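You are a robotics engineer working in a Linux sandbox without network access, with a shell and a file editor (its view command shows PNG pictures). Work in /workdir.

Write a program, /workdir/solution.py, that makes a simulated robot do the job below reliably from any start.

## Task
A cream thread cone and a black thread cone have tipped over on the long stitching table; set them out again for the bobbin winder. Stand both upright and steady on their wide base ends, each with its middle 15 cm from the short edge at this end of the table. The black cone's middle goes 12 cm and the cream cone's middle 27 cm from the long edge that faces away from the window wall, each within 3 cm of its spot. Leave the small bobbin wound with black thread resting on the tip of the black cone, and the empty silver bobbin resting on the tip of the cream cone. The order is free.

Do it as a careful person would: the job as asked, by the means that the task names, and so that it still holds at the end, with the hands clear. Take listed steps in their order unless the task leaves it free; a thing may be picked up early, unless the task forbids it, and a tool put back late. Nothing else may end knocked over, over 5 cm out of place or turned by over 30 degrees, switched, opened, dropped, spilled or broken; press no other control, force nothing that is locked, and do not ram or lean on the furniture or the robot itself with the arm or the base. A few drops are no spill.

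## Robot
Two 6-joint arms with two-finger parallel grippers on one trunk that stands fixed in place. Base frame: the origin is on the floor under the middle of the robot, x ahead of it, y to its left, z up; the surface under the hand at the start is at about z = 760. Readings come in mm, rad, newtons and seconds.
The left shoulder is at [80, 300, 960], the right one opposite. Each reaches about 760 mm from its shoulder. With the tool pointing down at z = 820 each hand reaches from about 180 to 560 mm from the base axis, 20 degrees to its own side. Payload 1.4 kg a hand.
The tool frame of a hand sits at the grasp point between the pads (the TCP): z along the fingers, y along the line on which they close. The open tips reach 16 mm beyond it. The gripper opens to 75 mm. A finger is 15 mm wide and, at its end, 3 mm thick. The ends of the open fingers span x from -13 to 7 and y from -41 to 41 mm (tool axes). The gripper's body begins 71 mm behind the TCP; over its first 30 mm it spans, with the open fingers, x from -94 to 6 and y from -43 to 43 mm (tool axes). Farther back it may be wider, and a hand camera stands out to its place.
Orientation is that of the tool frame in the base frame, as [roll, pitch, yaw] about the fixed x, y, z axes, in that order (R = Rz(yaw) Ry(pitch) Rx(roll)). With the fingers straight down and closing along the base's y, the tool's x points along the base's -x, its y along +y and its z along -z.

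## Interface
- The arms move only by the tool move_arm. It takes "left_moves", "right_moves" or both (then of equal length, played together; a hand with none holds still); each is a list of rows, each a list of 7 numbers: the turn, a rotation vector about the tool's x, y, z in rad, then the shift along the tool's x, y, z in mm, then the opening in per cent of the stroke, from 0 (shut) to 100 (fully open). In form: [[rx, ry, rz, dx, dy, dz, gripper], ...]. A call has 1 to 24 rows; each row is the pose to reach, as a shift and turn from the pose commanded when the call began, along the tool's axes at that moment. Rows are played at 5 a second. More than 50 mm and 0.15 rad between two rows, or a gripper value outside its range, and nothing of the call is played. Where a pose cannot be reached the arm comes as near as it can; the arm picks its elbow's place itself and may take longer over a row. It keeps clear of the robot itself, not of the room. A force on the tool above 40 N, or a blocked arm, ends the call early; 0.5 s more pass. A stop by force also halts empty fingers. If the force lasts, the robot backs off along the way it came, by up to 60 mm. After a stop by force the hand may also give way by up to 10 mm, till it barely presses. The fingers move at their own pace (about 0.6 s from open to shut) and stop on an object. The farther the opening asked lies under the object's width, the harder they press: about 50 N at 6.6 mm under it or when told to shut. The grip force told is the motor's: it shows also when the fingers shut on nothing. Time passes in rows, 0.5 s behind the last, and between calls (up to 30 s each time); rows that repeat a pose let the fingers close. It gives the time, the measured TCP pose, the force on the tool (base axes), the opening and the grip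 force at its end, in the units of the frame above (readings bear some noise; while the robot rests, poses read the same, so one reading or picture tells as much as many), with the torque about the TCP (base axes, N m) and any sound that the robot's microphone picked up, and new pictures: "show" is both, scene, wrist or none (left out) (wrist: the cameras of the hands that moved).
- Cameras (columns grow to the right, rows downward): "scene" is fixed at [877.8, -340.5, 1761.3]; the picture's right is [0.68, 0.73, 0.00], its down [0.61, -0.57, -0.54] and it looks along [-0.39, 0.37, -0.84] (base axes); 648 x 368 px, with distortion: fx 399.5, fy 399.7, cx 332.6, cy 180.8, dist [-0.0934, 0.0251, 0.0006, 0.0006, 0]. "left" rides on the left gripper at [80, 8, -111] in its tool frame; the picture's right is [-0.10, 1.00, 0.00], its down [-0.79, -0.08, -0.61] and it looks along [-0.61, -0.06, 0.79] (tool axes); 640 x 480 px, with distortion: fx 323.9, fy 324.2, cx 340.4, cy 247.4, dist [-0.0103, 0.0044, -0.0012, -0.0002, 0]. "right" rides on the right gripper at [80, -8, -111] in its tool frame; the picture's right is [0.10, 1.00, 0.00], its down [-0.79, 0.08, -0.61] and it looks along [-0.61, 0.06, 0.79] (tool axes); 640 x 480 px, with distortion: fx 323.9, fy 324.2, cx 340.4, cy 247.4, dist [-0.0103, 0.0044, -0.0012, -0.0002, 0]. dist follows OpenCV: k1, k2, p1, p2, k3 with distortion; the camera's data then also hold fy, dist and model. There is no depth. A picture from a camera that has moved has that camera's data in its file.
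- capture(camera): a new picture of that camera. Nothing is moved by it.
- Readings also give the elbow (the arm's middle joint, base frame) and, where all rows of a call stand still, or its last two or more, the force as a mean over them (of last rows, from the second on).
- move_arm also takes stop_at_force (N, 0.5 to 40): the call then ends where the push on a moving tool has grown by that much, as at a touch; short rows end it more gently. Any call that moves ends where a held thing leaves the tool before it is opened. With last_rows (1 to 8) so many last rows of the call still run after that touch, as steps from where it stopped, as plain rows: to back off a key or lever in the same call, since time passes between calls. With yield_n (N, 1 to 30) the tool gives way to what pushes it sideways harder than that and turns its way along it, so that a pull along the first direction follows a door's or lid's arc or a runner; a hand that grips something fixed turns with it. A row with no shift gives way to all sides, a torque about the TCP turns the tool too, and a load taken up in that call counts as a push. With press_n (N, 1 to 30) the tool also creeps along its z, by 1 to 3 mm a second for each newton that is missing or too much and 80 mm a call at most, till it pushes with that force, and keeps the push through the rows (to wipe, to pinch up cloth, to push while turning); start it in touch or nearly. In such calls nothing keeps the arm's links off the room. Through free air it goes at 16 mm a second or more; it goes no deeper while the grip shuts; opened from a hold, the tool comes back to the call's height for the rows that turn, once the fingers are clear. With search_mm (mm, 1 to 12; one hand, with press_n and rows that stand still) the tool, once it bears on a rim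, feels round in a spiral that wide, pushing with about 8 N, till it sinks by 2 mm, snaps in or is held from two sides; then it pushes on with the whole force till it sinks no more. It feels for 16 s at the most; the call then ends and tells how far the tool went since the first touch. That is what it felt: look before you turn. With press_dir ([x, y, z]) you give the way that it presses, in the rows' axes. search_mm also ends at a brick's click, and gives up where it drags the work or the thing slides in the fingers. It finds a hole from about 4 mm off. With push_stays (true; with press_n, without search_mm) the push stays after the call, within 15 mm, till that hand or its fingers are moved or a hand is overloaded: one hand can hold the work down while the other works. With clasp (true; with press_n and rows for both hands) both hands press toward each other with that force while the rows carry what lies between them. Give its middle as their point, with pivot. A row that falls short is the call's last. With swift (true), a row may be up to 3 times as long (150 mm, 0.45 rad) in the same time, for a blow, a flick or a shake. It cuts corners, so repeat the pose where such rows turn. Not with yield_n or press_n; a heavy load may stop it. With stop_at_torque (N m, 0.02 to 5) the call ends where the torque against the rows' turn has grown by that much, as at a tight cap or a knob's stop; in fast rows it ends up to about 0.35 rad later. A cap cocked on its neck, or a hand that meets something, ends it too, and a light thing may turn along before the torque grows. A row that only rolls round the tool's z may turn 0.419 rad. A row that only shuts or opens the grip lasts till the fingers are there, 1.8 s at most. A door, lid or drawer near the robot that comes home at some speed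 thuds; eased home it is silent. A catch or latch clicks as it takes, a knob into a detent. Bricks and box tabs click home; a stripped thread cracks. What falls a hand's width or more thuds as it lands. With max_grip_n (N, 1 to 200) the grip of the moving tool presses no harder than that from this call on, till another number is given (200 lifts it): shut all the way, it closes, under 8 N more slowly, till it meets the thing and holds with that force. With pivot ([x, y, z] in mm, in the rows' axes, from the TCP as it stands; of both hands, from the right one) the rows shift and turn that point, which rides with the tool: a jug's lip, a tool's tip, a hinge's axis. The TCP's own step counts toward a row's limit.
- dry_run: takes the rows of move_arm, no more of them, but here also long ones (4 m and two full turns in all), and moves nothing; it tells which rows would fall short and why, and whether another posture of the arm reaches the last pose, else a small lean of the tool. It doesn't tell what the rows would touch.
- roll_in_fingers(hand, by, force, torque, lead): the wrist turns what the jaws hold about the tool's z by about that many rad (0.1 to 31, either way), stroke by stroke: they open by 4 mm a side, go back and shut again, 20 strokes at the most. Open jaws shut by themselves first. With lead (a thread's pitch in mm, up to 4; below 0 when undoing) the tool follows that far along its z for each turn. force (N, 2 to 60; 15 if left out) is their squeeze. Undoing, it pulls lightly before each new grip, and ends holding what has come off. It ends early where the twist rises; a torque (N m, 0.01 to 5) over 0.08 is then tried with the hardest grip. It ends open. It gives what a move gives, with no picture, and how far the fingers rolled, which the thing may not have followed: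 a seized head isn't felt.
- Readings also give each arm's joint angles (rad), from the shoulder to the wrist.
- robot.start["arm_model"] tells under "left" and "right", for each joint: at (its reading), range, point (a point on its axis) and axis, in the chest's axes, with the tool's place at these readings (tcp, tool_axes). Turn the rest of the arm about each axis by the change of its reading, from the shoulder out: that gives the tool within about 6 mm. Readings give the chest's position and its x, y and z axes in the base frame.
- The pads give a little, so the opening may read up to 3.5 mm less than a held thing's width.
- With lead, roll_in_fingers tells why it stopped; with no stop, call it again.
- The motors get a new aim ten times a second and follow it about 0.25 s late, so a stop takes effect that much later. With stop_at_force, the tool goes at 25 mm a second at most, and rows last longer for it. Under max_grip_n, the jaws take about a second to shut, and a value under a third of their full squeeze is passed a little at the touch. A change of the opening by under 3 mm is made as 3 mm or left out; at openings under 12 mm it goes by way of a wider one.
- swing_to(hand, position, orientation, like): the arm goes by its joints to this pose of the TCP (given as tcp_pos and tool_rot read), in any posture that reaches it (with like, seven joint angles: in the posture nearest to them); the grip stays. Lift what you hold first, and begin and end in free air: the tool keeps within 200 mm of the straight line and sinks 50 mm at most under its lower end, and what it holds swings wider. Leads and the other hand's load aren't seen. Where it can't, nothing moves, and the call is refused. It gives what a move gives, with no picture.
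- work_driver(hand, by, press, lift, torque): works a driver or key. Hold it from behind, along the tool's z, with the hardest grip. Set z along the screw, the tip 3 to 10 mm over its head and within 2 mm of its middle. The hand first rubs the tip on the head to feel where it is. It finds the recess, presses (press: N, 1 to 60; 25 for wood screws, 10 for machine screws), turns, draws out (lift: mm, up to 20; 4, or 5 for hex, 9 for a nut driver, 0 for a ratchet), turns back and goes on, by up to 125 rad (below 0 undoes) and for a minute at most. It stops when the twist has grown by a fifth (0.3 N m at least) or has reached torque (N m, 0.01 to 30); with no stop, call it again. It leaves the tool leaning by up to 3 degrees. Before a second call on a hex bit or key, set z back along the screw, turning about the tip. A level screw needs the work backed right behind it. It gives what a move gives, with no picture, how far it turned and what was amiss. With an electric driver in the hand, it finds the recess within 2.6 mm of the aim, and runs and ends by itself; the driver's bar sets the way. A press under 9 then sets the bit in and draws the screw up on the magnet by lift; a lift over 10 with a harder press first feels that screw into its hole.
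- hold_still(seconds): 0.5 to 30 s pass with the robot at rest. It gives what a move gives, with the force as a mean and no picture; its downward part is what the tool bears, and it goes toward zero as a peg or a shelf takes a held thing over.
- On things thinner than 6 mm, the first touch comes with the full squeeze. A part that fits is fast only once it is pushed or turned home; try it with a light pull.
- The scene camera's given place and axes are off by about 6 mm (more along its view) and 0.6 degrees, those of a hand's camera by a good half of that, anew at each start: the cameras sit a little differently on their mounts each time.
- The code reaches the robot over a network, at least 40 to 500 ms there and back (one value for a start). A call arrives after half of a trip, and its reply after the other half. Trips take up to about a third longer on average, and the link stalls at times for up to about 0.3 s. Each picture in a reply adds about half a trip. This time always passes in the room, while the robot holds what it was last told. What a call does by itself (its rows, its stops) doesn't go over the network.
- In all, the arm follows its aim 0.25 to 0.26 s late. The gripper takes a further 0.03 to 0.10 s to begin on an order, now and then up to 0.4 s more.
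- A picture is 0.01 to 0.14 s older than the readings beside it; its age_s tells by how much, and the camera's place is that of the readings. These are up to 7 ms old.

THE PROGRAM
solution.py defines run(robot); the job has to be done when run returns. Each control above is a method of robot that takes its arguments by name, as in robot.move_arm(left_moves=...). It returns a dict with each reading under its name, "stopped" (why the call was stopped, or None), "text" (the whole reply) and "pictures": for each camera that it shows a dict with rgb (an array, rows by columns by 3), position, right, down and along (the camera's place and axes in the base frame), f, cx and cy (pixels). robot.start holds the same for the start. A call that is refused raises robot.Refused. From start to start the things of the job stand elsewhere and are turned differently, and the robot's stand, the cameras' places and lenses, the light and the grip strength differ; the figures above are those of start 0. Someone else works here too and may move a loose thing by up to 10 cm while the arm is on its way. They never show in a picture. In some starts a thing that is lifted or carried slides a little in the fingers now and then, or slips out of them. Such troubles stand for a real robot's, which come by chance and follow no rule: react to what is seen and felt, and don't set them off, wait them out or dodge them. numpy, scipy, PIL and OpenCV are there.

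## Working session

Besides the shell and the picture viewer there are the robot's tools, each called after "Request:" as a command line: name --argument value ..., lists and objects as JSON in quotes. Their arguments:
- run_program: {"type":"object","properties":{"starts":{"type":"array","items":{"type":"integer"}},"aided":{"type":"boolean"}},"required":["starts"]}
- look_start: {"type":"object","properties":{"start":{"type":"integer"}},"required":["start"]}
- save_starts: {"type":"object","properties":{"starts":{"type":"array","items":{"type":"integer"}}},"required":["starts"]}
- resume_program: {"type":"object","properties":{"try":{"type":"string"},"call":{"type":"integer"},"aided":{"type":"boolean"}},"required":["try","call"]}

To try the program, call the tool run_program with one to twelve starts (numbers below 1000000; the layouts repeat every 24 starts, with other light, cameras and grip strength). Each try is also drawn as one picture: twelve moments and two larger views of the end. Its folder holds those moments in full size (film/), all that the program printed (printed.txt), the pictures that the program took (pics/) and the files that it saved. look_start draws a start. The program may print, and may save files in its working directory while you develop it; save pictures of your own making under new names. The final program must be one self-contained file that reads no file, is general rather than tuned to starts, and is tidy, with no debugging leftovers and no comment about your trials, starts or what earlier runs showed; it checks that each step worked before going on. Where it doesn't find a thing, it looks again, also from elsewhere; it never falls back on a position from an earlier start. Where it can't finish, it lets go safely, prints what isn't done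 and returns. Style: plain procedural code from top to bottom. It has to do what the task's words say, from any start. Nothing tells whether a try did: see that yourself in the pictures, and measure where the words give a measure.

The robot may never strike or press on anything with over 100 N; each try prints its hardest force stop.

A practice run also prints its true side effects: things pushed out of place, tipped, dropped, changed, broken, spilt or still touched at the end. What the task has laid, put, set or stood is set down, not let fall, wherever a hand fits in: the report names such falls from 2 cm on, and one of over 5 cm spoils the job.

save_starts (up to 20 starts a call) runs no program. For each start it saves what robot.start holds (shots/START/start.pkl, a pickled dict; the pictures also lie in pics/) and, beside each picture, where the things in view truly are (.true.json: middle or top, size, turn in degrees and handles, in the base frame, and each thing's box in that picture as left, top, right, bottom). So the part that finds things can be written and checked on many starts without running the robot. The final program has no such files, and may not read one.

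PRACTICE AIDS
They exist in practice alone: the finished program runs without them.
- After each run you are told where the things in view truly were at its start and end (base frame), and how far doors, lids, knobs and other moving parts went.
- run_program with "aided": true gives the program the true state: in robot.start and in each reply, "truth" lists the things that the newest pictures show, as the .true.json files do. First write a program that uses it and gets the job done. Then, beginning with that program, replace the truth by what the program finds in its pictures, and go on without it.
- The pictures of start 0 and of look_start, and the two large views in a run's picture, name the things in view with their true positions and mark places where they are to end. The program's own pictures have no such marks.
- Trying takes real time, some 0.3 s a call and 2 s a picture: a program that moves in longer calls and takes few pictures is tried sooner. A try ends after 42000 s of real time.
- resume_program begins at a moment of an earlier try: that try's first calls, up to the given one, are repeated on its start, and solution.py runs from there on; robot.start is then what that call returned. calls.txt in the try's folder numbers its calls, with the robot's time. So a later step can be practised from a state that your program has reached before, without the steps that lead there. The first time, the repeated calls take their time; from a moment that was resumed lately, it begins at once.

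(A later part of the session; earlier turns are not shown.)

View /workdir/pics/m0.png

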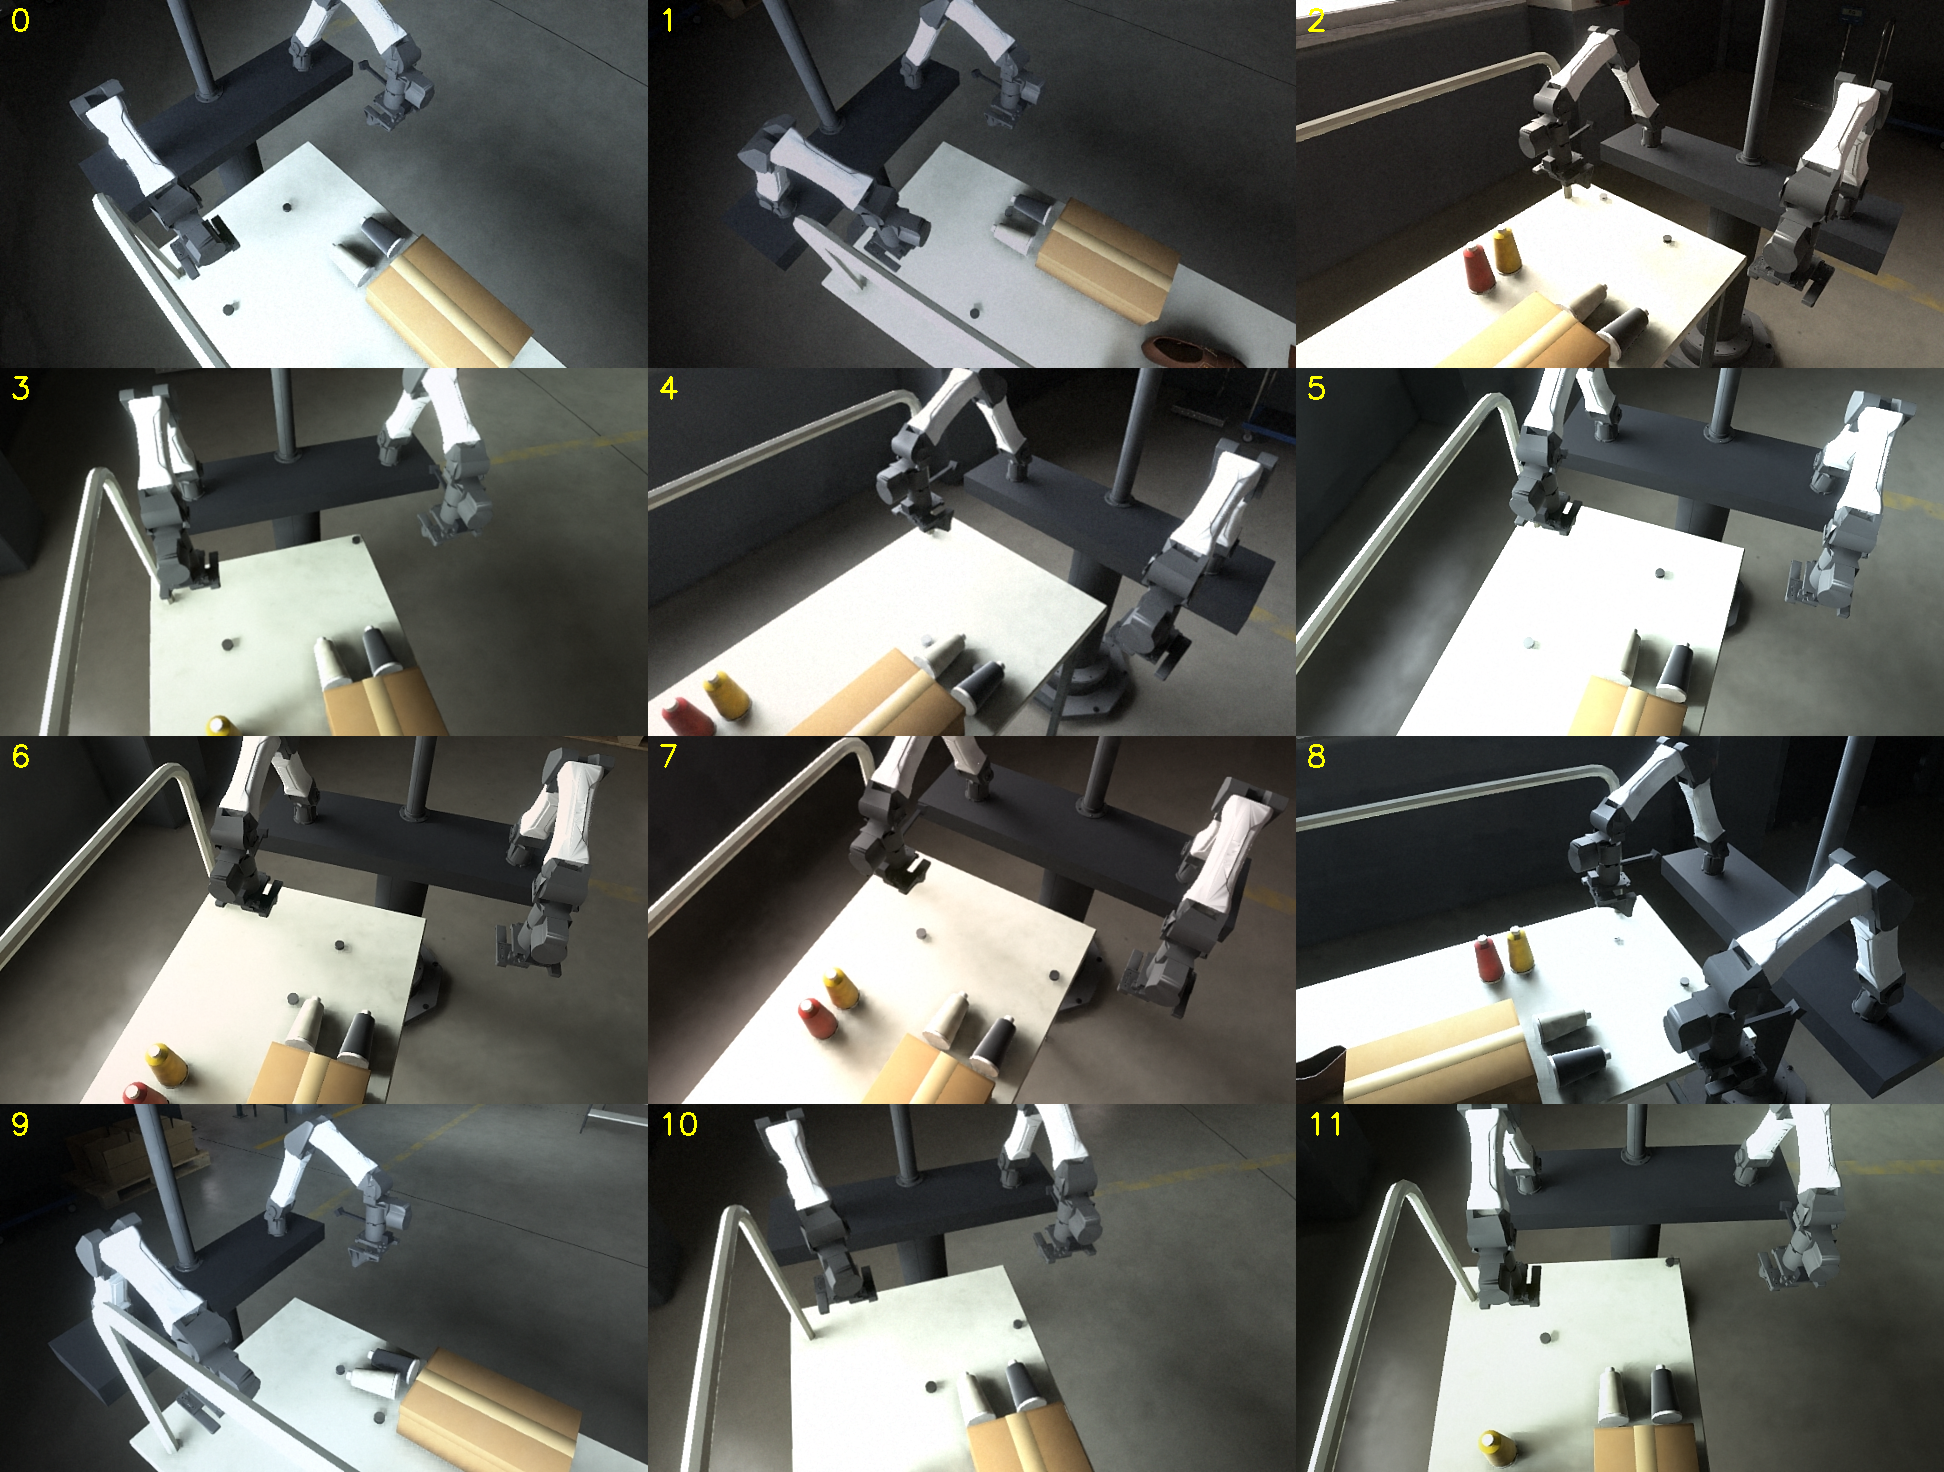

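View /workdir/pics/m1.png

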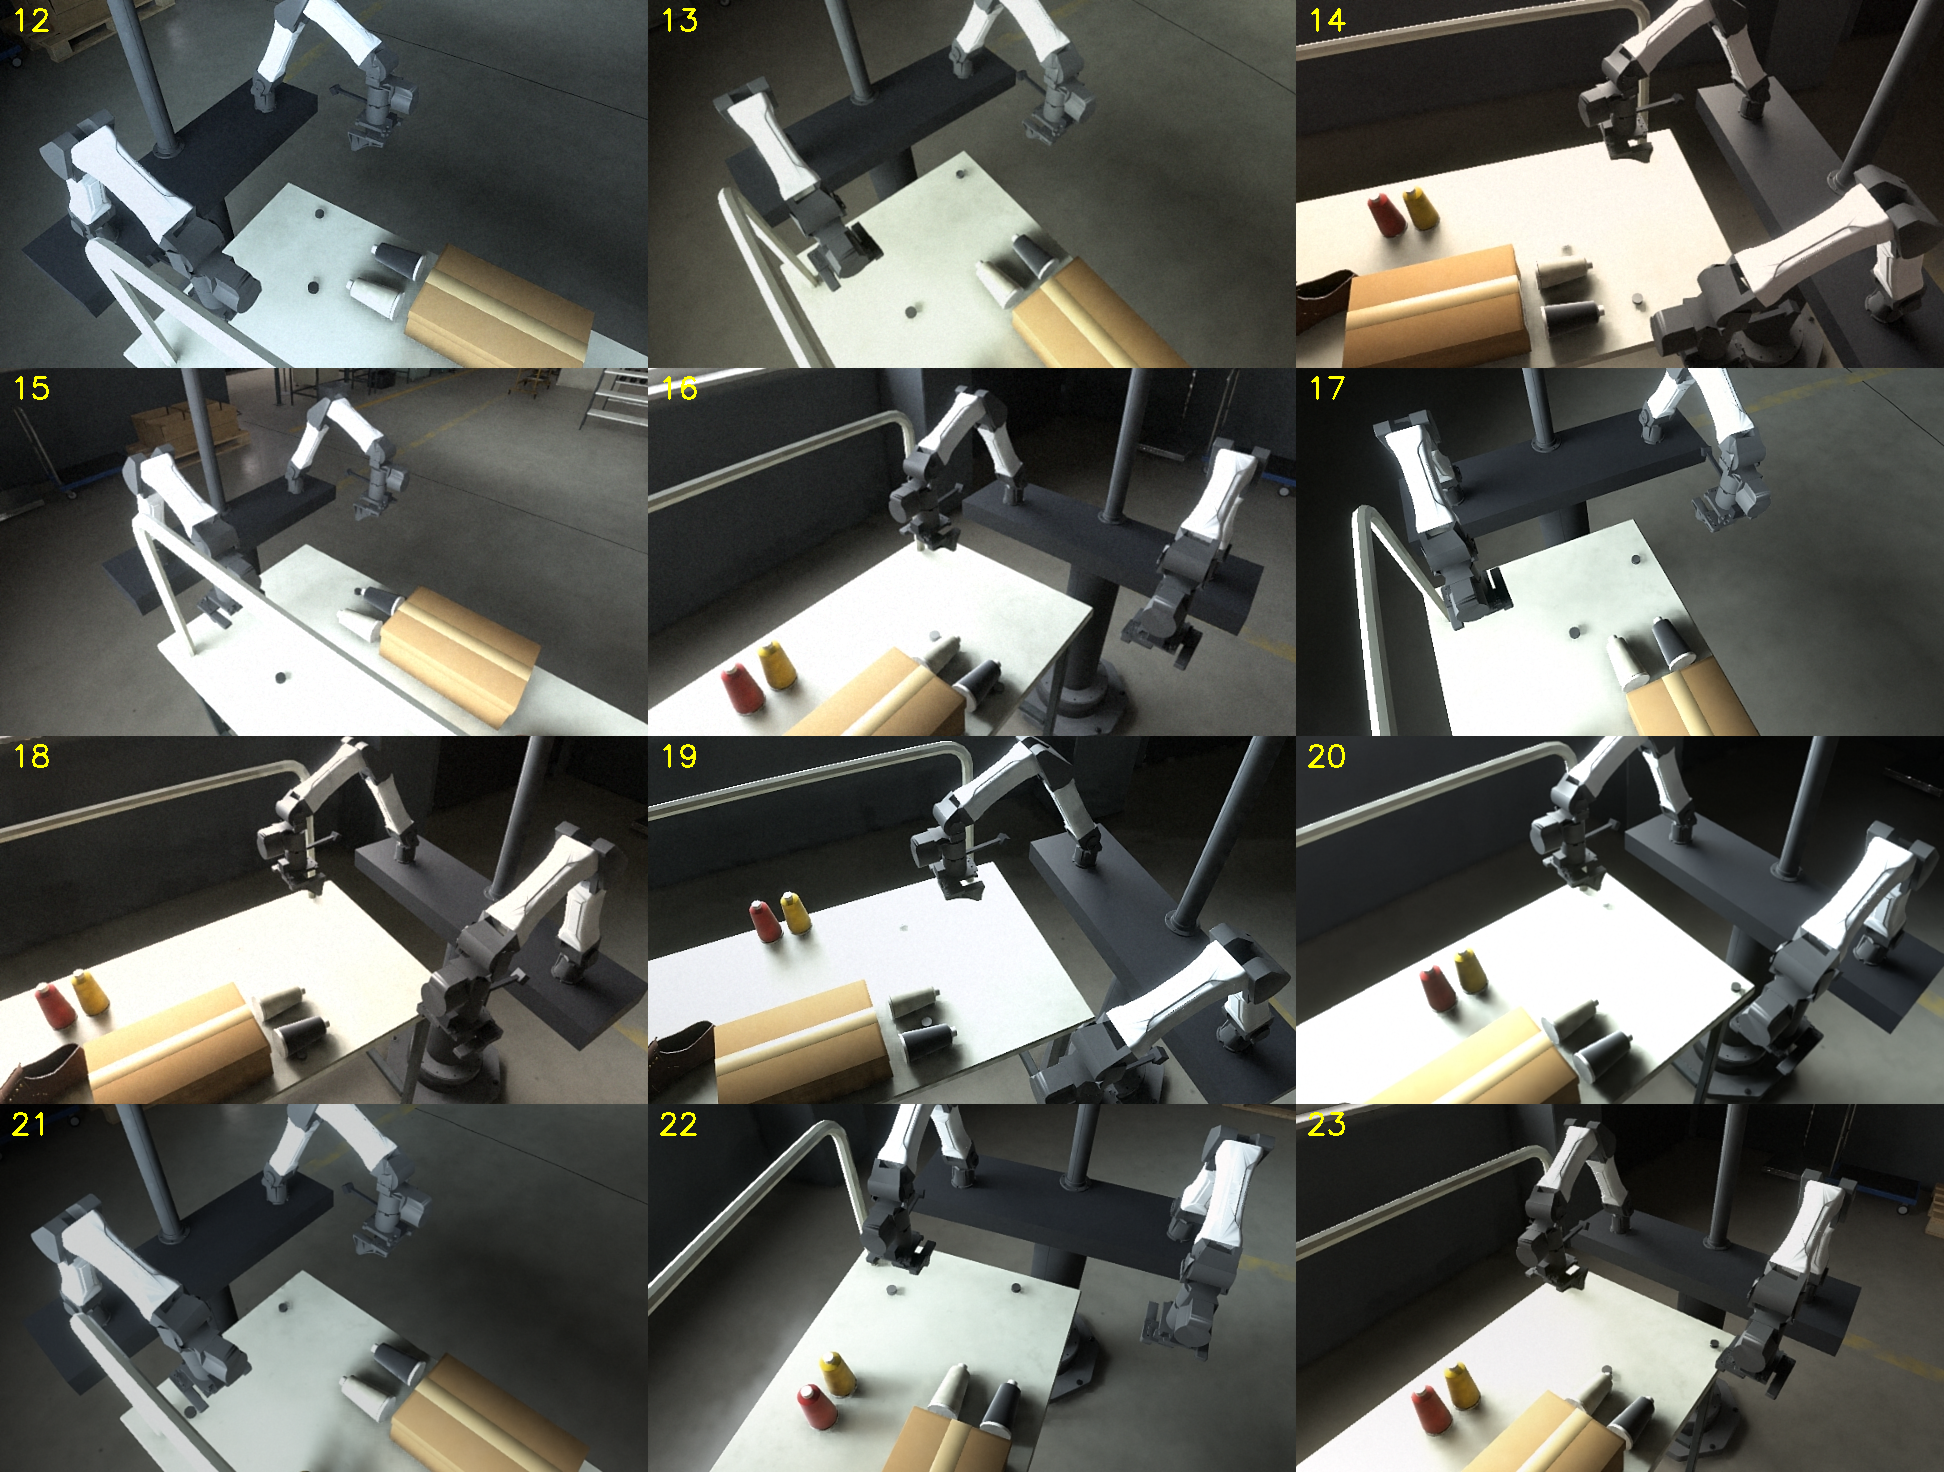

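```bash
cd /workdir; python3 -c "
import cv2,numpy as np
ims=[cv2.imread(f'shots/{s}/pics/000_right.png') for s in (3,7,8,9,11,21)]
ims=[cv2.resize(i,(520,390),interpolation=cv2.INTER_AREA) for i in ims]
cv2.imwrite(f'pics/m0.png',np.vstack([np.hstack(ims[3*r:3*r+3]) for r in range(2)]))
"
python3 -c "
import json,pickle,numpy as np
from scipy.spatial.transform import Rotation as Ro
np.set_printoptions(precision=2,suppress=True,linewidth=200)
for s in range(0,40,4):
    d=pickle.load(open(f'shots/{s}/start.pkl','rb'))
    for h in ('right','left'):
        p=d['pictures'][h]; R=Ro.from_euler('xyz',d[h+'_tool_rot']).as_matrix()
        print(s,h,R.T@(p['position']-d[h+'_tcp_pos']),R.T@p['along'],p['f'],p['cx'],p['cy'],p['dist'],p['rgb'].shape, d[h+'_tcp_pos'])
    print('   ',d['pictures']['scene']['f'],d['chest position'])
"
```

```text
0 right [  79.31   -7.6  -110.51] [-0.61  0.06  0.79] 323.9 340.4 247.4 [-0.01  0.   -0.   -0.    0.  ] (480, 640, 3) [393.9, -300.2, 885.1]
0 left [  80.83    8.07 -111.15] [-0.61 -0.06  0.79] 323.9 340.4 247.4 [-0.01  0.   -0.   -0.    0.  ] (480, 640, 3) [398.3, 299.7, 886.9]
    399.5 [0.0, 0.0, 959.9]
4 right [  81.24   -8.68 -110.08] [-0.61  0.06  0.79] 323.9 340.4 247.4 [-0.01  0.   -0.   -0.    0.  ] (480, 640, 3) [399.2, -300.1, 884.9]
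4 left [  80.21    7.76 -110.74] [-0.61 -0.06  0.79] 323.9 340.4 247.4 [-0.01  0.   -0.   -0.    0.  ] (480, 640, 3) [397.9, 300.2, 886.0]
    428.0 [0.1, 0.1, 960.0]
8 right [  80.8    -7.12 -110.34] [-0.61  0.06  0.79] 323.9 340.4 247.4 [-0.01  0.   -0.   -0.    0.  ] (480, 640, 3) [387.2, -224.3, 884.3]
8 left [  80.64    7.82 -110.77] [-0.61 -0.06  0.79] 323.9 340.4 247.4 [-0.01  0.   -0.   -0.    0.  ] (480, 640, 3) [398.0, 300.1, 884.9]
    441.4 [-0.1, 0.0, 960.0]
12 right [  81.66   -8.3  -110.09] [-0.61  0.06  0.79] 323.9 340.4 247.4 [-0.01  0.   -0.   -0.    0.  ] (480, 640, 3) [397.1, -297.6, 884.8]
12 left [  80.18    7.88 -110.75] [-0.61 -0.06  0.79] 323.9 340.4 247.4 [-0.01  0.   -0.   -0.    0.  ] (480, 640, 3) [396.7, 297.2, 885.8]
    427.8 [-0.2, -0.1, 960.2]
16 right [  81.97   -7.87 -109.75] [-0.61  0.06  0.79] 323.9 340.4 247.4 [-0.01  0.   -0.   -0.    0.  ] (480, 640, 3) [399.9, -297.5, 884.9]
16 left [  80.09    7.68 -110.88] [-0.61 -0.06  0.79] 323.9 340.4 247.4 [-0.01  0.   -0.   -0.    0.  ] (480, 640, 3) [396.6, 299.7, 885.1]
    415.8 [-0.3, 0.1, 960.1]
20 right [  79.34   -7.63 -110.02] [-0.61  0.06  0.79] 323.9 340.4 247.4 [-0.01  0.   -0.   -0.    0.  ] (480, 640, 3) [394.7, -300.4, 885.5]
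20 left [  80.77    8.06 -110.97] [-0.61 -0.06  0.79] 323.9 340.4 247.4 [-0.01  0.   -0.   -0.    0.  ] (480, 640, 3) [397.9, 297.4, 885.8]
    455.1 [-0.2, -0.0, 960.0]
24 right [  80.32   -8.69 -110.39] [-0.61  0.06  0.79] 323.9 340.4 247.4 [-0.01  0.   -0.   -0.    0.  ] (480, 640, 3) [393.9, -300.4, 885.1]
24 left [  80.33    8.08 -110.95] [-0.61 -0.06  0.79] 323.9 340.4 247.4 [-0.01  0.   -0.   -0.    0.  ] (480, 640, 3) [398.2, 299.7, 886.9]
    411.6 [-0.1, 0.1, 959.9]
28 right [  79.86   -6.76 -109.74] [-0.61  0.06  0.79] 323.9 340.4 247.4 [-0.01  0.   -0.   -0.    0.  ] (480, 640, 3) [399.4, -298.9, 885.0]
28 left [  80.54    7.81 -110.76] [-0.61 -0.06  0.79] 323.9 340.4 247.4 [-0.01  0.   -0.   -0.    0.  ] (480, 640, 3) [397.7, 297.6, 886.2]
    470.5 [-0.1, -0.1, 960.1]
32 right [  79.22   -7.19 -109.88] [-0.61  0.06  0.79] 323.9 340.4 247.4 [-0.01  0.   -0.   -0.    0.  ] (480, 640, 3) [387.0, -224.4, 884.1]
32 left [  80.4     7.83 -110.84] [-0.61 -0.06  0.79] 323.9 340.4 247.4 [-0.01  0.   -0.   -0.    0.  ] (480, 640, 3) [398.2, 300.0, 885.0]
    399.8 [0.2, 0.0, 960.0]
36 right [  80.19   -8.98 -109.97] [-0.61  0.06  0.79] 323.9 340.4 247.4 [-0.01  0.   -0.   -0.    0.  ] (480, 640, 3) [397.2, -297.3, 884.5]
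36 left [  79.89    8.25 -110.91] [-0.61 -0.06  0.79] 323.9 340.4 247.4 [-0.01  0.   -0.   -0.    0.  ] (480, 640, 3) [396.8, 301.5, 885.2]
    470.5 [0.2, -0.1, 960.0]
```

View /workdir/pics/m0.png

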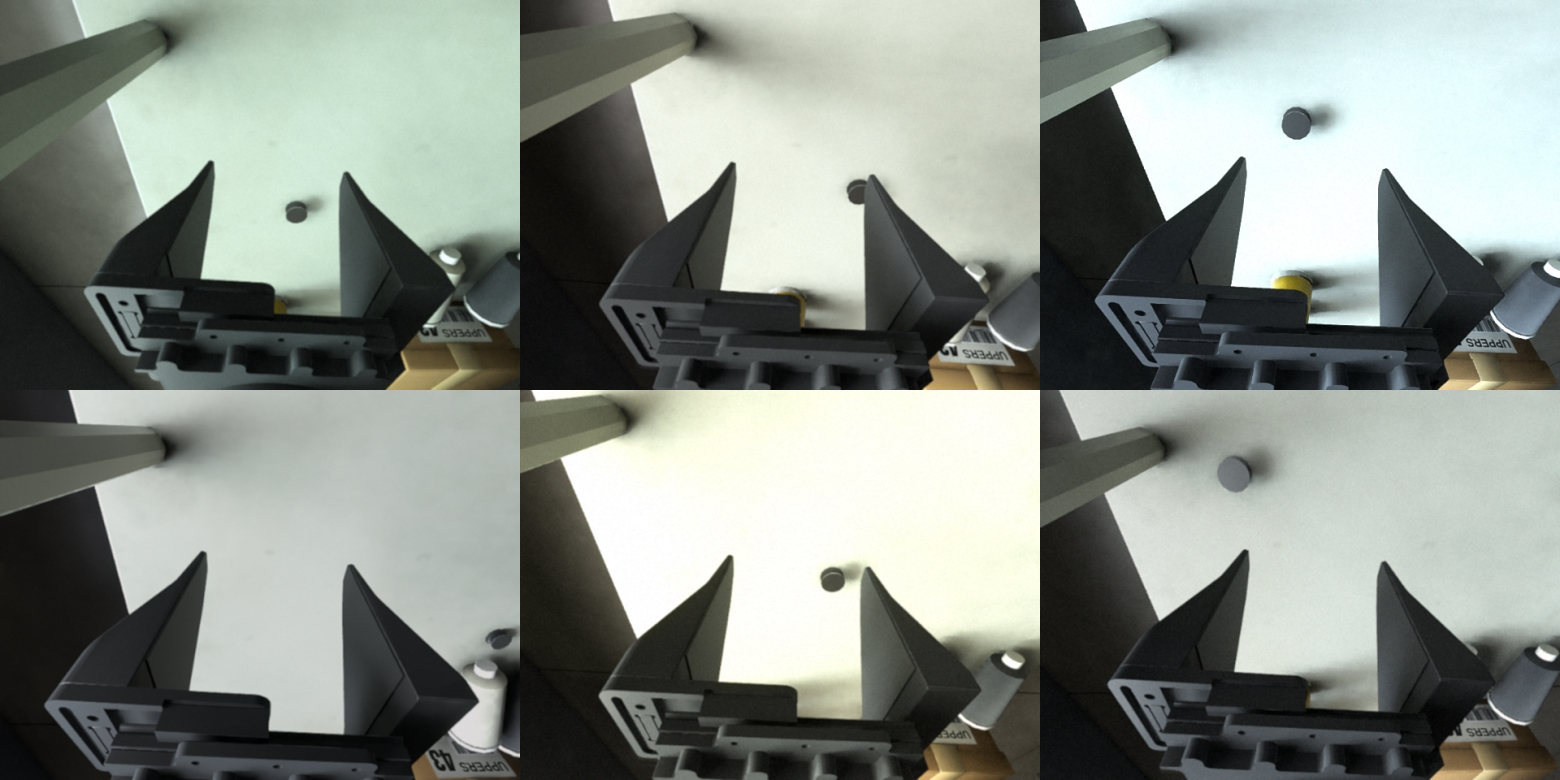

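```bash
cd /workdir; mkdir -p dev; cat > dev/kin0.py <<'EOF'
import pickle,numpy as np
from scipy.spatial.transform import Rotation as Ro
np.set_printoptions(precision=3,suppress=True,linewidth=200)
def fk(m,q):
    R=np.eye(3);t=np.zeros(3);pts=[];axs=[]
    for a,p,ax,v in zip(m['at'],m['point'],m['axis'],q):
        pts.append(R@p+t);axs.append(R@ax)
        r=Ro.from_rotvec(np.array(ax)*(v-a)).as_matrix()
        t=t+R@(p-r@p);R=R@r
    return R@m['tcp']+t,R@np.array(m['tool_axes']).T,np.array(pts),np.array(axs)
for s in (0,8):
    d=pickle.load(open(f'shots/{s}/start.pkl','rb'))
    for h in ('left','right'):
        m=d['arm_model'][h]
        p,R,pts,axs=fk(m,[0,0,0,0,0,np.pi/2,0])
        print(h,p,R.ravel());print(np.hstack([pts,axs]))
EOF
python3 dev/kin0.py
```

```text
left [ 63.83  300.031 749.356] [ 1. -0. -0. -0.  1.  0.  0.  0.  1.]
[[ 60.    300.    -40.9     0.      0.     -1.   ]
 [ 80.    300.001   0.      0.      1.      0.   ]
 [ 80.    300.001   0.      0.      0.      0.   ]
 [ 79.972 300.004 263.946   0.      1.      0.   ]
 [ 19.854 299.945 508.959   0.      1.     -0.   ]
 [-19.588 299.949 583.052  -1.      0.     -0.   ]
 [ 19.885 299.983 618.262   0.     -0.     -1.   ]]
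right [  63.927 -300.042  749.202] [ 1.  0.  0. -0.  1. -0. -0.  0.  1.]
[[  60.    -300.     -40.9      0.       0.       1.   ]
 [  80.    -299.973    0.       0.       1.       0.   ]
 [  80.    -299.973    0.       0.       0.       0.   ]
 [  79.997 -300.001  263.947    0.       1.       0.   ]
 [  19.957 -299.968  508.939    0.       1.      -0.   ]
 [ -19.552 -300.005  582.961    1.      -0.      -0.   ]
 [  19.92  -300.017  618.248    0.      -0.       1.   ]]
left [ 63.897 300.005 749.28 ] [ 1.  0. -0. -0.  1. -0.  0.  0.  1.]
[[ 60.    300.    -40.9     0.      0.     -1.   ]
 [ 80.    300.012   0.      0.      1.      0.   ]
 [ 80.    300.012   0.      0.      0.      0.   ]
 [ 80.002 299.977 263.992   0.      1.      0.   ]
 [ 19.988 299.933 508.948   0.      1.     -0.   ]
 [-19.606 299.957 582.912  -1.      0.     -0.   ]
 [ 19.943 299.966 618.251   0.      0.     -1.   ]]
right [  63.935 -299.964  749.313] [ 1. -0.  0.  0.  1.  0. -0. -0.  1.]
[[  60.    -300.     -40.9      0.       0.       1.   ]
 [  80.024 -299.963    0.      -0.       1.       0.   ]
 [  80.024 -299.963    0.       0.       0.       0.   ]
 [  80.006 -300.003  263.963   -0.       1.       0.   ]
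 [  19.93  -299.997  508.975   -0.       1.      -0.   ]
 [ -19.566 -299.981  582.983    1.       0.      -0.   ]
 [  19.931 -299.979  618.277    0.       0.       1.   ]]
```

```bash
cd /workdir; cat > dev/base0.py <<'EOF'
import pickle
import numpy as np
import cv2
from scipy.spatial.transform import Rotation as Rot

SIDE = {"left": 1.0, "right": -1.0}
JOINT_LOW = np.array([-2.58, -1.535, 0.035, -1.535, -1.535, -2.059])
JOINT_HIGH = np.array([2.58, 2.059, 3.054, 1.535, 1.535, 2.059])


def rot(axis, angle):
    return Rot.from_euler(axis, angle).as_matrix()


def tool_axes(yaw, lean):
    """Fingers down, leaning forward by lean towards the heading yaw; the jaws close level."""
    return rot("z", yaw) @ rot("y", np.pi - lean)


def joints_for(hand, p, R):
    w = p - R @ [44.0, 0.0, 166.3] - [60.0, 300.0 * SIDE[hand], 960.0]
    q1 = np.arctan2(w[1], w[0])
    M = rot("z", -q1) @ R
    pitch = np.arctan2(M[0, 2], M[2, 2]) % (2 * np.pi)
    q5 = -np.arcsin(np.clip(M[1, 2], -1, 1))
    q6 = np.arctan2(M[1, 0], M[1, 1])
    r = np.hypot(w[0], w[1]) - 20.0 - 74.0 * np.sin(pitch)
    z = w[2] - 74.0 * np.cos(pitch)
    d = np.hypot(r, z)
    if d > 516.0:
        return None
    bend = np.arccos((d * d - 264.0 ** 2 - 252.24 ** 2) / (2 * 264.0 * 252.24))
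    q2 = np.arctan2(r, z) - np.arctan2(252.24 * np.sin(bend), 264.0 + 252.24 * np.cos(bend))
    q3 = bend + 0.2402
    return np.array([q1, q2, q3, pitch - q2 - q3, q5, q6])


def pose_of(hand, q):
    A = rot("z", q[0])
    p = np.array([60.0, 300.0 * SIDE[hand], 960.0]) + A @ (
        np.array([20.0, 0, 0]) + rot("y", q[1]) @ [0, 0, 264.0] + rot("y", q[1] + q[2]) @ [-60.0, 0, 245.0]
        + rot("y", q[1:4].sum()) @ [0, 0, 74.0])
    R = A @ rot("y", q[1:4].sum()) @ rot("x", q[4]) @ rot("z", q[5])
    return p + R @ [44.0, 0.0, 166.3], R


S = {}


def read_pose(hand, r=None):
    r = r or S["last"]
    return np.array(r[hand + "_tcp_pos"]), Rot.from_euler("xyz", r[hand + "_tool_rot"]).as_matrix()


def init(robot):
    S.update(robot=robot, last=robot.start, cmd={}, grip={"left": 100, "right": 100}, n=0)
    for h in SIDE:
        S["cmd"][h] = read_pose(h)
    np.set_printoptions(precision=2, suppress=True, linewidth=200)


def move(hand, p, R, grip=None, step=30.0, turn=0.12, hold=0, **kw):
    p = np.array(p, float)
    if grip is not None:
        S["grip"][hand] = grip
    p0, R0 = S["cmd"][hand]
    rv = Rot.from_matrix(R0.T @ R).as_rotvec()
    n = int(max(1, np.ceil(np.linalg.norm(p - p0) / step), np.ceil(np.linalg.norm(rv) / turn)))
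    poses = [(p0 + (p - p0) * k / n, R0 @ Rot.from_rotvec(rv * k / n).as_matrix()) for k in range(1, n + 1)]
    poses += poses[-1:] * hold
    while poses:
        part, poses = poses[:24], poses[24:]
        p0, R0 = S["cmd"][hand]
        rows = [[*map(float, Rot.from_matrix(R0.T @ b).as_rotvec()), *map(float, R0.T @ (a - p0)), float(S["grip"][hand])] for a, b in part]
        r = S["last"] = S["robot"].move_arm(**{hand + "_moves": rows}, **kw)
        S["cmd"][hand] = part[-1]
        if r["stopped"]:
            print("STOPPED", r["stopped"])
            S["cmd"][hand] = read_pose(hand)
            break
    a, b = read_pose(hand)
    print(f"t={r['time_s']:.1f}", hand, "cmd", p, "err", a - p, np.degrees(Rot.from_matrix(b @ R.T).as_rotvec()), "F", r[hand + "_force"], "open", r[hand + "_opening"], r[hand + "_grasp_force"])
    return r


def snap(cam, tag=""):
    r = S["robot"].capture(camera=cam)
    S["last"] = r
    pickle.dump(r, open(f"snap{S['n']:03d}_{cam}{tag}.pkl", "wb"))
    S["n"] += 1
    return r
EOF
cat > dev/e1.py <<'EOF'

def run(robot):
    init(robot)
    print(robot.start.get("truth"))
    print([a for a in dir(robot) if not a.startswith("_")])
    r = robot.dry_run(right_moves=[[0, 0, 0, 0, 0, 0, 100], [0, 0, 0, -600, 0, 0, 100]])
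    print(r)
    d = np.radians
    h = "right"
    r = move(h, *S["cmd"][h])
    print(r["text"]); print(r.keys())
    for p, yaw, lean in [((517, -340, 830), 0, 10), ((517, -345, 800), 0, 10), ((517, -345, 810), 0, 40),
                         ((450, -200, 900), 20, 10),
                         ((395, -58, 830), 35, 0), ((395, -58, 800), 35, 0), ((395, -58, 810), 35, 40),
                         ((540, -50, 900), 15, 20), ((570, -50, 860), 0, 45), ((560, 30, 880), 20, 40)]:
        R = tool_axes(d(yaw), d(lean))
        print("q", joints_for(h, np.array(p, float), R))
        move(h, p, R)
        r = snap(h)
        print("  read q", r[h + "_joint angles"])
    print(r["text"], r["truth"])
    snap("scene")
    snap("left")
EOF
cat dev/base0.py dev/e1.py > solution.py
```

```text
(no output)
```

Request:
run_program --starts '[0]' --aided true

```text
start 0: the program crashed; ended at 3 s after 4 calls; force stops 0; side effects: none; picture: runs/003_start0/film.png
truly, at the start (base frame, mm): thread cone middle [633.0, -50.0, 787.0], turned -90.0 degrees; thread cone middle [634.0, 65.0, 787.0], turned -90.0 degrees; empty bobbin middle [517.0, -350.0, 766.0], turned -13.0 degrees; bobbin middle [395.0, -58.0, 765.0], turned 120.0 degrees
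truly, at the end (base frame, mm): thread cone middle [633.0, -50.0, 787.0], turned -90.0 degrees; thread cone middle [634.0, 65.0, 787.0], turned -90.0 degrees; empty bobbin middle [517.0, -350.0, 766.0], turned -13.0 degrees; bobbin middle [395.0, -58.0, 765.0], turned 120.0 degrees; thread cone middle [850.0, -393.0, 822.0], turned 29.0 degrees; thread cone middle [930.0, -393.0, 822.0], turned 12.0 degrees
entre': [633.0, -50.0, 787.0], 'size': [66.0, 66.0, 125.0], 'yaw': -90.0, 'tilt': 96, 'foot_top_z': [739.0, 835.0]}, {'name': 'thread cone', 'centre': [634.0, 65.0, 787.0], 'size': [66.0, 66.0, 125.0], 'yaw': -90.0, 'tilt': 96, 'foot_top_z': [742.0, 832.0]}, {'name': 'empty bobbin', 'centre': [517.0, -350.0, 766.0], 'size': [26.0, 25.0, 12.0], 'yaw': -13.0, 'tilt': 0, 'foot_top_z': [760.0, 772.0]}, {'name': 'bobbin', 'centre': [395.0, -58.0, 765.0], 'size': [24.0, 24.0, 11.0], 'yaw': 120.0, 'tilt': 0, 'foot_top_z': [760.0, 771.0]}], 'pictures': {}}
t=0.9 right cmd [ 393.9 -300.2  885.1] err [0.  0.2 0. ] [0. 0. 0.] F [0.2, 0.1, -0.3] open 75.0 0.1
time_s: 0.9
left_tcp_pos: [398.3, 299.5, 886.9]
left_tool_rot: [3.135, 0.005, 3.131]
left_force: [-0.3, -1.1, -0.1]
left_mean force: [-0.09, -0.31, 0.15]
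left_moment: [0.0, -0.02, -0.01]
left_opening: 75.0
left_grasp_force: 0.1
left_joint angles: [0.005, 0.464, 0.0, 1.621, 1.051, 1.578, -0.005]
left_elbow: [198.0, 298.9, 1196.0]
right_tcp_pos: [393.9, -300.0, 885.1]
right_tool_rot: [-3.135, -0.012, -3.131]
right_force: [0.2, 0.1, -0.3]
right_mean force: [0.44, 0.1, 0.08]
right_moment: [-0.04, -0.02, 0.03]
right_opening: 75.0
right_grasp_force: 0.1
right_joint angles: [0.003, 0.468, 0.0, 1.628, 1.058, 1.578, -0.007]
right_elbow: [198.9, -298.8, 1196.1]
right joints allow a turn about the tool's z of: [2.094, -2.094]
chest position: [0.0, 0.0, 959.9]
chest axes: [[1.0, 0.0, 0.0], [0.0, 1.0, 0.0], [0.0, 0.0, 1.0]]
dict_keys(['stopped', 'text', 'time_s', 'left_tcp_pos', 'left_tool_rot', 'left_force', 'left_mean force', 'left_moment', 'left_opening', 'left_grasp_force', 'left_joint angles', 'left_elbow', 'right_tcp_pos', 'right_tool_rot', 'right_force', 'right_mean force', 'right_moment', 'right_opening', 'right_grasp_force', 'right_joint angles', 'right_elbow', "right joints allow a turn about the tool's z of", 'chest position', 'chest axes', 'truth', 'pictures'])
q [-0.08  0.84  1.23  0.91 -0.01 -0.08]
t=2.5 right cmd [ 517. -340.  830.] err [-3.1  1.7  3.4] [-0.32  0.32 -0.26] F [-5.9, 1.3, 0.2] open 75.0 0.1
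Traceback (most recent call last):
  File "solution.py", line 111, in run
    print("  read q", r[h + "_joint angles"])
                      ~^^^^^^^^^^^^^^^^^^^^^
KeyError: 'right_joint angles'
```

```bash
cd /workdir; ls runs/003_start0 runs/003_start0/*/; sed -n 2,3p runs/003_start0/printed.txt | cut -c1-900; cat runs/003_start0/calls.txt; python3 -c "
import pickle,glob
r=pickle.load(open(glob.glob('runs/003_start0/snap*')[0],'rb'));print(r.keys(),r['text'],r['truth'])"
```

```text
runs/003_start0:
calls.txt
film
film.png
pics
printed.txt
snap000_right.pkl
solution.py

runs/003_start0/film/:
00_0s.png
01_0s.png
02_0s.png
03_0s.png
04_0s.png
05_0s.png
06_3s.png
07_3s.png
08_3s.png
09_3s.png
10_3s.png
11_3s.png

runs/003_start0/pics/:
000_left.json
000_left.png
000_right.json
000_right.png
000_scene.json
000_scene.png
004_right.json
004_right.png
['Refused', 'start']
{'stopped': None, 'text': 'right hand would fall short: row 2 (row 2: joint 4 at its end (1 is at the shoulder); short by 475.0 mm and 0.0 rad; no clear posture reaches the last pose from here)', 'right hand would fall short': 'row 2 (row 2: joint 4 at its end (1 is at the shoulder); short by 475.0 mm and 0.0 rad; no clear posture reaches the last pose from here)', 'truth': [{'name': 'thread cone', 'centre': [633.0, -50.0, 787.0], 'size': [66.0, 66.0, 125.0], 'yaw': -90.0, 'tilt': 96, 'foot_top_z': [739.0, 835.0]}, {'name': 'thread cone', 'centre': [634.0, 65.0, 787.0], 'size': [66.0, 66.0, 125.0], 'yaw': -90.0, 'tilt': 96, 'foot_top_z': [742.0, 832.0]}, {'name': 'empty bobbin', 'centre': [517.0, -350.0, 766.0], 'size': [26.0, 25.0, 12.0], 'yaw': -13.0, 'tilt': 0, 'foot_top_z': [760.0, 772.0]}, {'name': 'bobbin', 'centre': [395.0, -58.0, 765.0], 'size': [24.0, 24.0, 11.0], 'yaw': 120.0, 
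1 0.1 s dry_run
2 0.9 s move_arm
3 2.5 s move_arm
4 2.6 s capture
dict_keys(['stopped', 'text', 'taken', 'truth', 'pictures']) taken [{'name': 'thread cone', 'centre': [633.0, -50.0, 787.0], 'size': [66.0, 66.0, 125.0], 'yaw': -90.0, 'tilt': 96, 'foot_top_z': [739.0, 835.0]}, {'name': 'thread cone', 'centre': [634.0, 65.0, 787.0], 'size': [66.0, 66.0, 125.0], 'yaw': -90.0, 'tilt': 96, 'foot_top_z': [742.0, 832.0]}, {'name': 'empty bobbin', 'centre': [517.0, -350.0, 766.0], 'size': [26.0, 25.0, 12.0], 'yaw': -13.0, 'tilt': 0, 'foot_top_z': [760.0, 772.0]}, {'name': 'bobbin', 'centre': [395.0, -58.0, 765.0], 'size': [24.0, 24.0, 11.0], 'yaw': 120.0, 'tilt': 0, 'foot_top_z': [760.0, 771.0]}, {'name': 'thread cone', 'centre': [850.0, -393.0, 822.0], 'size': [66.0, 66.0, 125.0], 'yaw': 29.0, 'tilt': 0, 'foot_top_z': [760.0, 885.0]}, {'name': 'thread cone', 'centre': [930.0, -393.0, 822.0], 'size': [66.0, 66.0, 125.0], 'yaw': 12.0, 'tilt': 0, 'foot_top_z': [760.0, 885.0]}]
```

```bash
cd /workdir; python3 - <<'EOF'
s=open('dev/base0.py').read()
s=s.replace('''    r = S["robot"].capture(camera=cam)
    S["last"] = r
''','''    r = {**S["last"], **S["robot"].capture(camera=cam)}
''')
open('dev/base0.py','w').write(s)
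s=open('dev/e1.py').read()
a=s.index('    print(robot.start'); b=s.index('    d = np')
s=s[:a]+s[b:]
s=s.replace('    print(r["text"]); print(r.keys())\n','').replace('    print(r["text"], r["truth"])\n','')
open('dev/e1.py','w').write(s)
EOF
cat dev/base0.py dev/e1.py > solution.py
cat > dev/mont.py <<'EOF'
import sys,cv2,numpy as np
def mont(ims,cols,w=None):
    w=w or ims[0].shape[1]
    ims=[cv2.resize(i,(w,int(round(i.shape[0]*w/i.shape[1]))),interpolation=cv2.INTER_AREA if w<i.shape[1] else cv2.INTER_CUBIC) for i in ims]
    h=max(i.shape[0] for i in ims)
    ims=[cv2.copyMakeBorder(i,0,h-i.shape[0],0,0,0) for i in ims]
    while len(ims)%cols: ims.append(ims[0]*0)
    return np.vstack([np.hstack(ims[k:k+cols]) for k in range(0,len(ims),cols)])
if __name__=='__main__':
    # mont.py cols width [crop=x0,y0,x1,y1] files...
    cols,w=int(sys.argv[1]),int(sys.argv[2]);fs=sys.argv[3:];crop=None
    if fs[0].startswith('crop='): crop=list(map(int,fs.pop(0)[5:].split(',')))
    ims=[]
    for f in fs:
        i=cv2.imread(f)
        if crop: i=i[crop[1]:crop[3],crop[0]:crop[2]]
        i=mont([i],1,w)
        cv2.putText(i,f.split('/')[-1][:-4],(5,15),0,0.5,(0,0,255),1);ims.append(i)
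    cv2.imwrite('/workdir/pics/m.png',mont(ims,cols))
EOF
```

```text
(no output)
```

Request:
run_program --starts '[0]' --aided true

```text
start 0: the program ran to its end; ended at 18 s after 23 calls; force stops 0; side effects: none; picture: runs/004_start0/film.png
truly, at the start (base frame, mm): thread cone middle [633.0, -50.0, 787.0], turned -90.0 degrees; thread cone middle [634.0, 65.0, 787.0], turned -90.0 degrees; empty bobbin middle [517.0, -350.0, 766.0], turned -13.0 degrees; bobbin middle [395.0, -58.0, 765.0], turned 120.0 degrees
truly, at the end (base frame, mm): thread cone middle [633.0, -50.0, 787.0], turned -90.0 degrees; thread cone middle [634.0, 65.0, 787.0], turned -90.0 degrees; empty bobbin middle [517.0, -350.0, 766.0], turned -13.0 degrees; bobbin middle [395.0, -58.0, 765.0], turned 120.0 degrees; sealed shoe box middle [890.0, 10.0, 816.0], turned -90.0 degrees
t=0.8 right cmd [ 393.9 -300.2  885.1] err [0.  0.2 0. ] [0. 0. 0.] F [0.2, 0.1, -0.3] open 75.0 0.1
q [-0.08  0.84  1.23  0.91 -0.01 -0.08]
t=2.4 right cmd [ 517. -340.  830.] err [-2.5  2.3  3.3] [-0.32  0.32 -0.15] F [0.5, 0.4, 0.1] open 75.0 0.1
  read q [-0.079, 0.827, 0.0, 1.23, 0.916, 1.564, -0.075]
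q [-0.1   0.88  1.27  0.82 -0.02 -0.09]
t=3.5 right cmd [ 517. -345.  800.] err [10.8  2.4 21.7] [-0.7  -2.89  0.06] F [0.5, 1.3, 4.5] open 75.0 0.1
  read q [-0.086, 0.84, 0.0, 1.253, 0.822, 1.564, -0.086]
q [-0.12  0.52  2.02 -0.09 -0.07 -0.09]
t=5.4 right cmd [ 517. -345.  810.] err [ 2.1 16.1 -3.5] [-0.03  0.81  2.08] F [8.7, 3.7, -2.4] open 75.0 0.1
  read q [-0.08, 0.531, 0.0, 2.004, -0.075, 1.496, -0.091]
q [ 0.25  0.54  1.44  0.99 -0.02 -0.09]
t=7.6 right cmd [ 450. -200.  900.] err [-1.2 -2.3  0.5] [ 0.17 -0.03  0.4 ] F [-6.5, -0.9, -1.4] open 75.0 0.0
  read q [0.25, 0.532, 0.0, 1.449, 0.988, 1.552, -0.105]
q [0.62 0.83 1.26 1.06 0.   0.01]
t=9.5 right cmd [395. -58. 830.] err [-1.2 -0.5  2.4] [ 0.56 -0.24  0.27] F [-8.0, -5.8, 0.4] open 75.0 0.2
  read q [0.623, 0.812, 0.0, 1.278, 1.045, 1.566, 0.009]
q [0.62 0.87 1.31 0.97 0.   0.01]
t=10.4 right cmd [395. -58. 800.] err [1.3 1.8 5.5] [ 0.72 -0.47  0.33] F [1.2, 1.6, 1.9] open 75.0 0.0
  read q [0.625, 0.855, 0.0, 1.307, 0.965, 1.566, 0.009]
q [ 0.63  0.38  2.24 -0.18  0.01  0.01]
t=12.4 right cmd [395. -58. 810.] err [-0.7 -0.3 -3.5] [0.1  0.91 0.02] F [3.7, 1.3, -2.7] open 75.0 0.1
  read q [0.625, 0.394, 0.0, 2.232, -0.171, 1.571, 0.016]
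q [0.49 1.12 0.42 1.26 0.08 0.21]
t=14.4 right cmd [540. -50. 900.] err [-2.6  0.3 -0.6] [-0.43  0.84  0.72] F [-5.0, -2.0, -0.1] open 75.0 0.0
  read q [0.489, 1.15, 0.0, 0.367, 1.299, 1.642, 0.201]
q [0.53 0.78 1.37 0.28 0.37 0.4 ]
t=16.2 right cmd [570. -50. 860.] err [ 1.3 -1.1  6. ] [ 0.51 -0.49  0.42] F [-3.2, -2.3, 0.2] open 75.0 0.0
  read q [0.529, 0.763, 0.0, 1.379, 0.274, 1.929, 0.387]
q [0.62 0.92 0.99 0.55 0.17 0.21]
t=17.5 right cmd [560.  30. 880.] err [ 1.8 -3.2  4.7] [ 0.24 -0.45 -0.31] F [-3.3, -1.6, 0.7] open 75.0 0.1
  read q [0.611, 0.913, 0.0, 0.997, 0.545, 1.744, 0.206]
```

```bash
cd /workdir; ls runs/004_start0/pics/*.png; python3 dev/mont.py 3 560 runs/004_start0/pics/0{03,05,07,11,13,15,17,19,21}_right.png
```

```text
runs/004_start0/pics/000_left.png
runs/004_start0/pics/000_right.png
runs/004_start0/pics/000_scene.png
runs/004_start0/pics/003_right.png
runs/004_start0/pics/005_right.png
runs/004_start0/pics/008_right.png
runs/004_start0/pics/010_right.png
runs/004_start0/pics/012_right.png
runs/004_start0/pics/014_right.png
runs/004_start0/pics/017_right.png
runs/004_start0/pics/019_right.png
runs/004_start0/pics/022_right.png
runs/004_start0/pics/024_right.png
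runs/004_start0/pics/025_scene.png
runs/004_start0/pics/026_left.png[ WARN:0@0.030] global loadsave.cpp:275 findDecoder imread_('runs/004_start0/pics/007_right.png'): can't open/read file: check file path/integrity
Traceback (most recent call last):
  File "/workdir/dev/mont.py", line 17, in <module>
    i=mont([i],1,w)
  File "/workdir/dev/mont.py", line 4, in mont
    ims=[cv2.resize(i,(w,int(round(i.shape[0]*w/i.shape[1]))),interpolation=cv2.INTER_AREA if w<i.shape[1] else cv2.INTER_CUBIC) for i in ims]
                                   ^^^^^^^
AttributeError: 'NoneType' object has no attribute 'shape'
```

View /workdir/pics/m.png

```text
The path /workdir/pics/m.png does not exist. Please provide a valid path.
```

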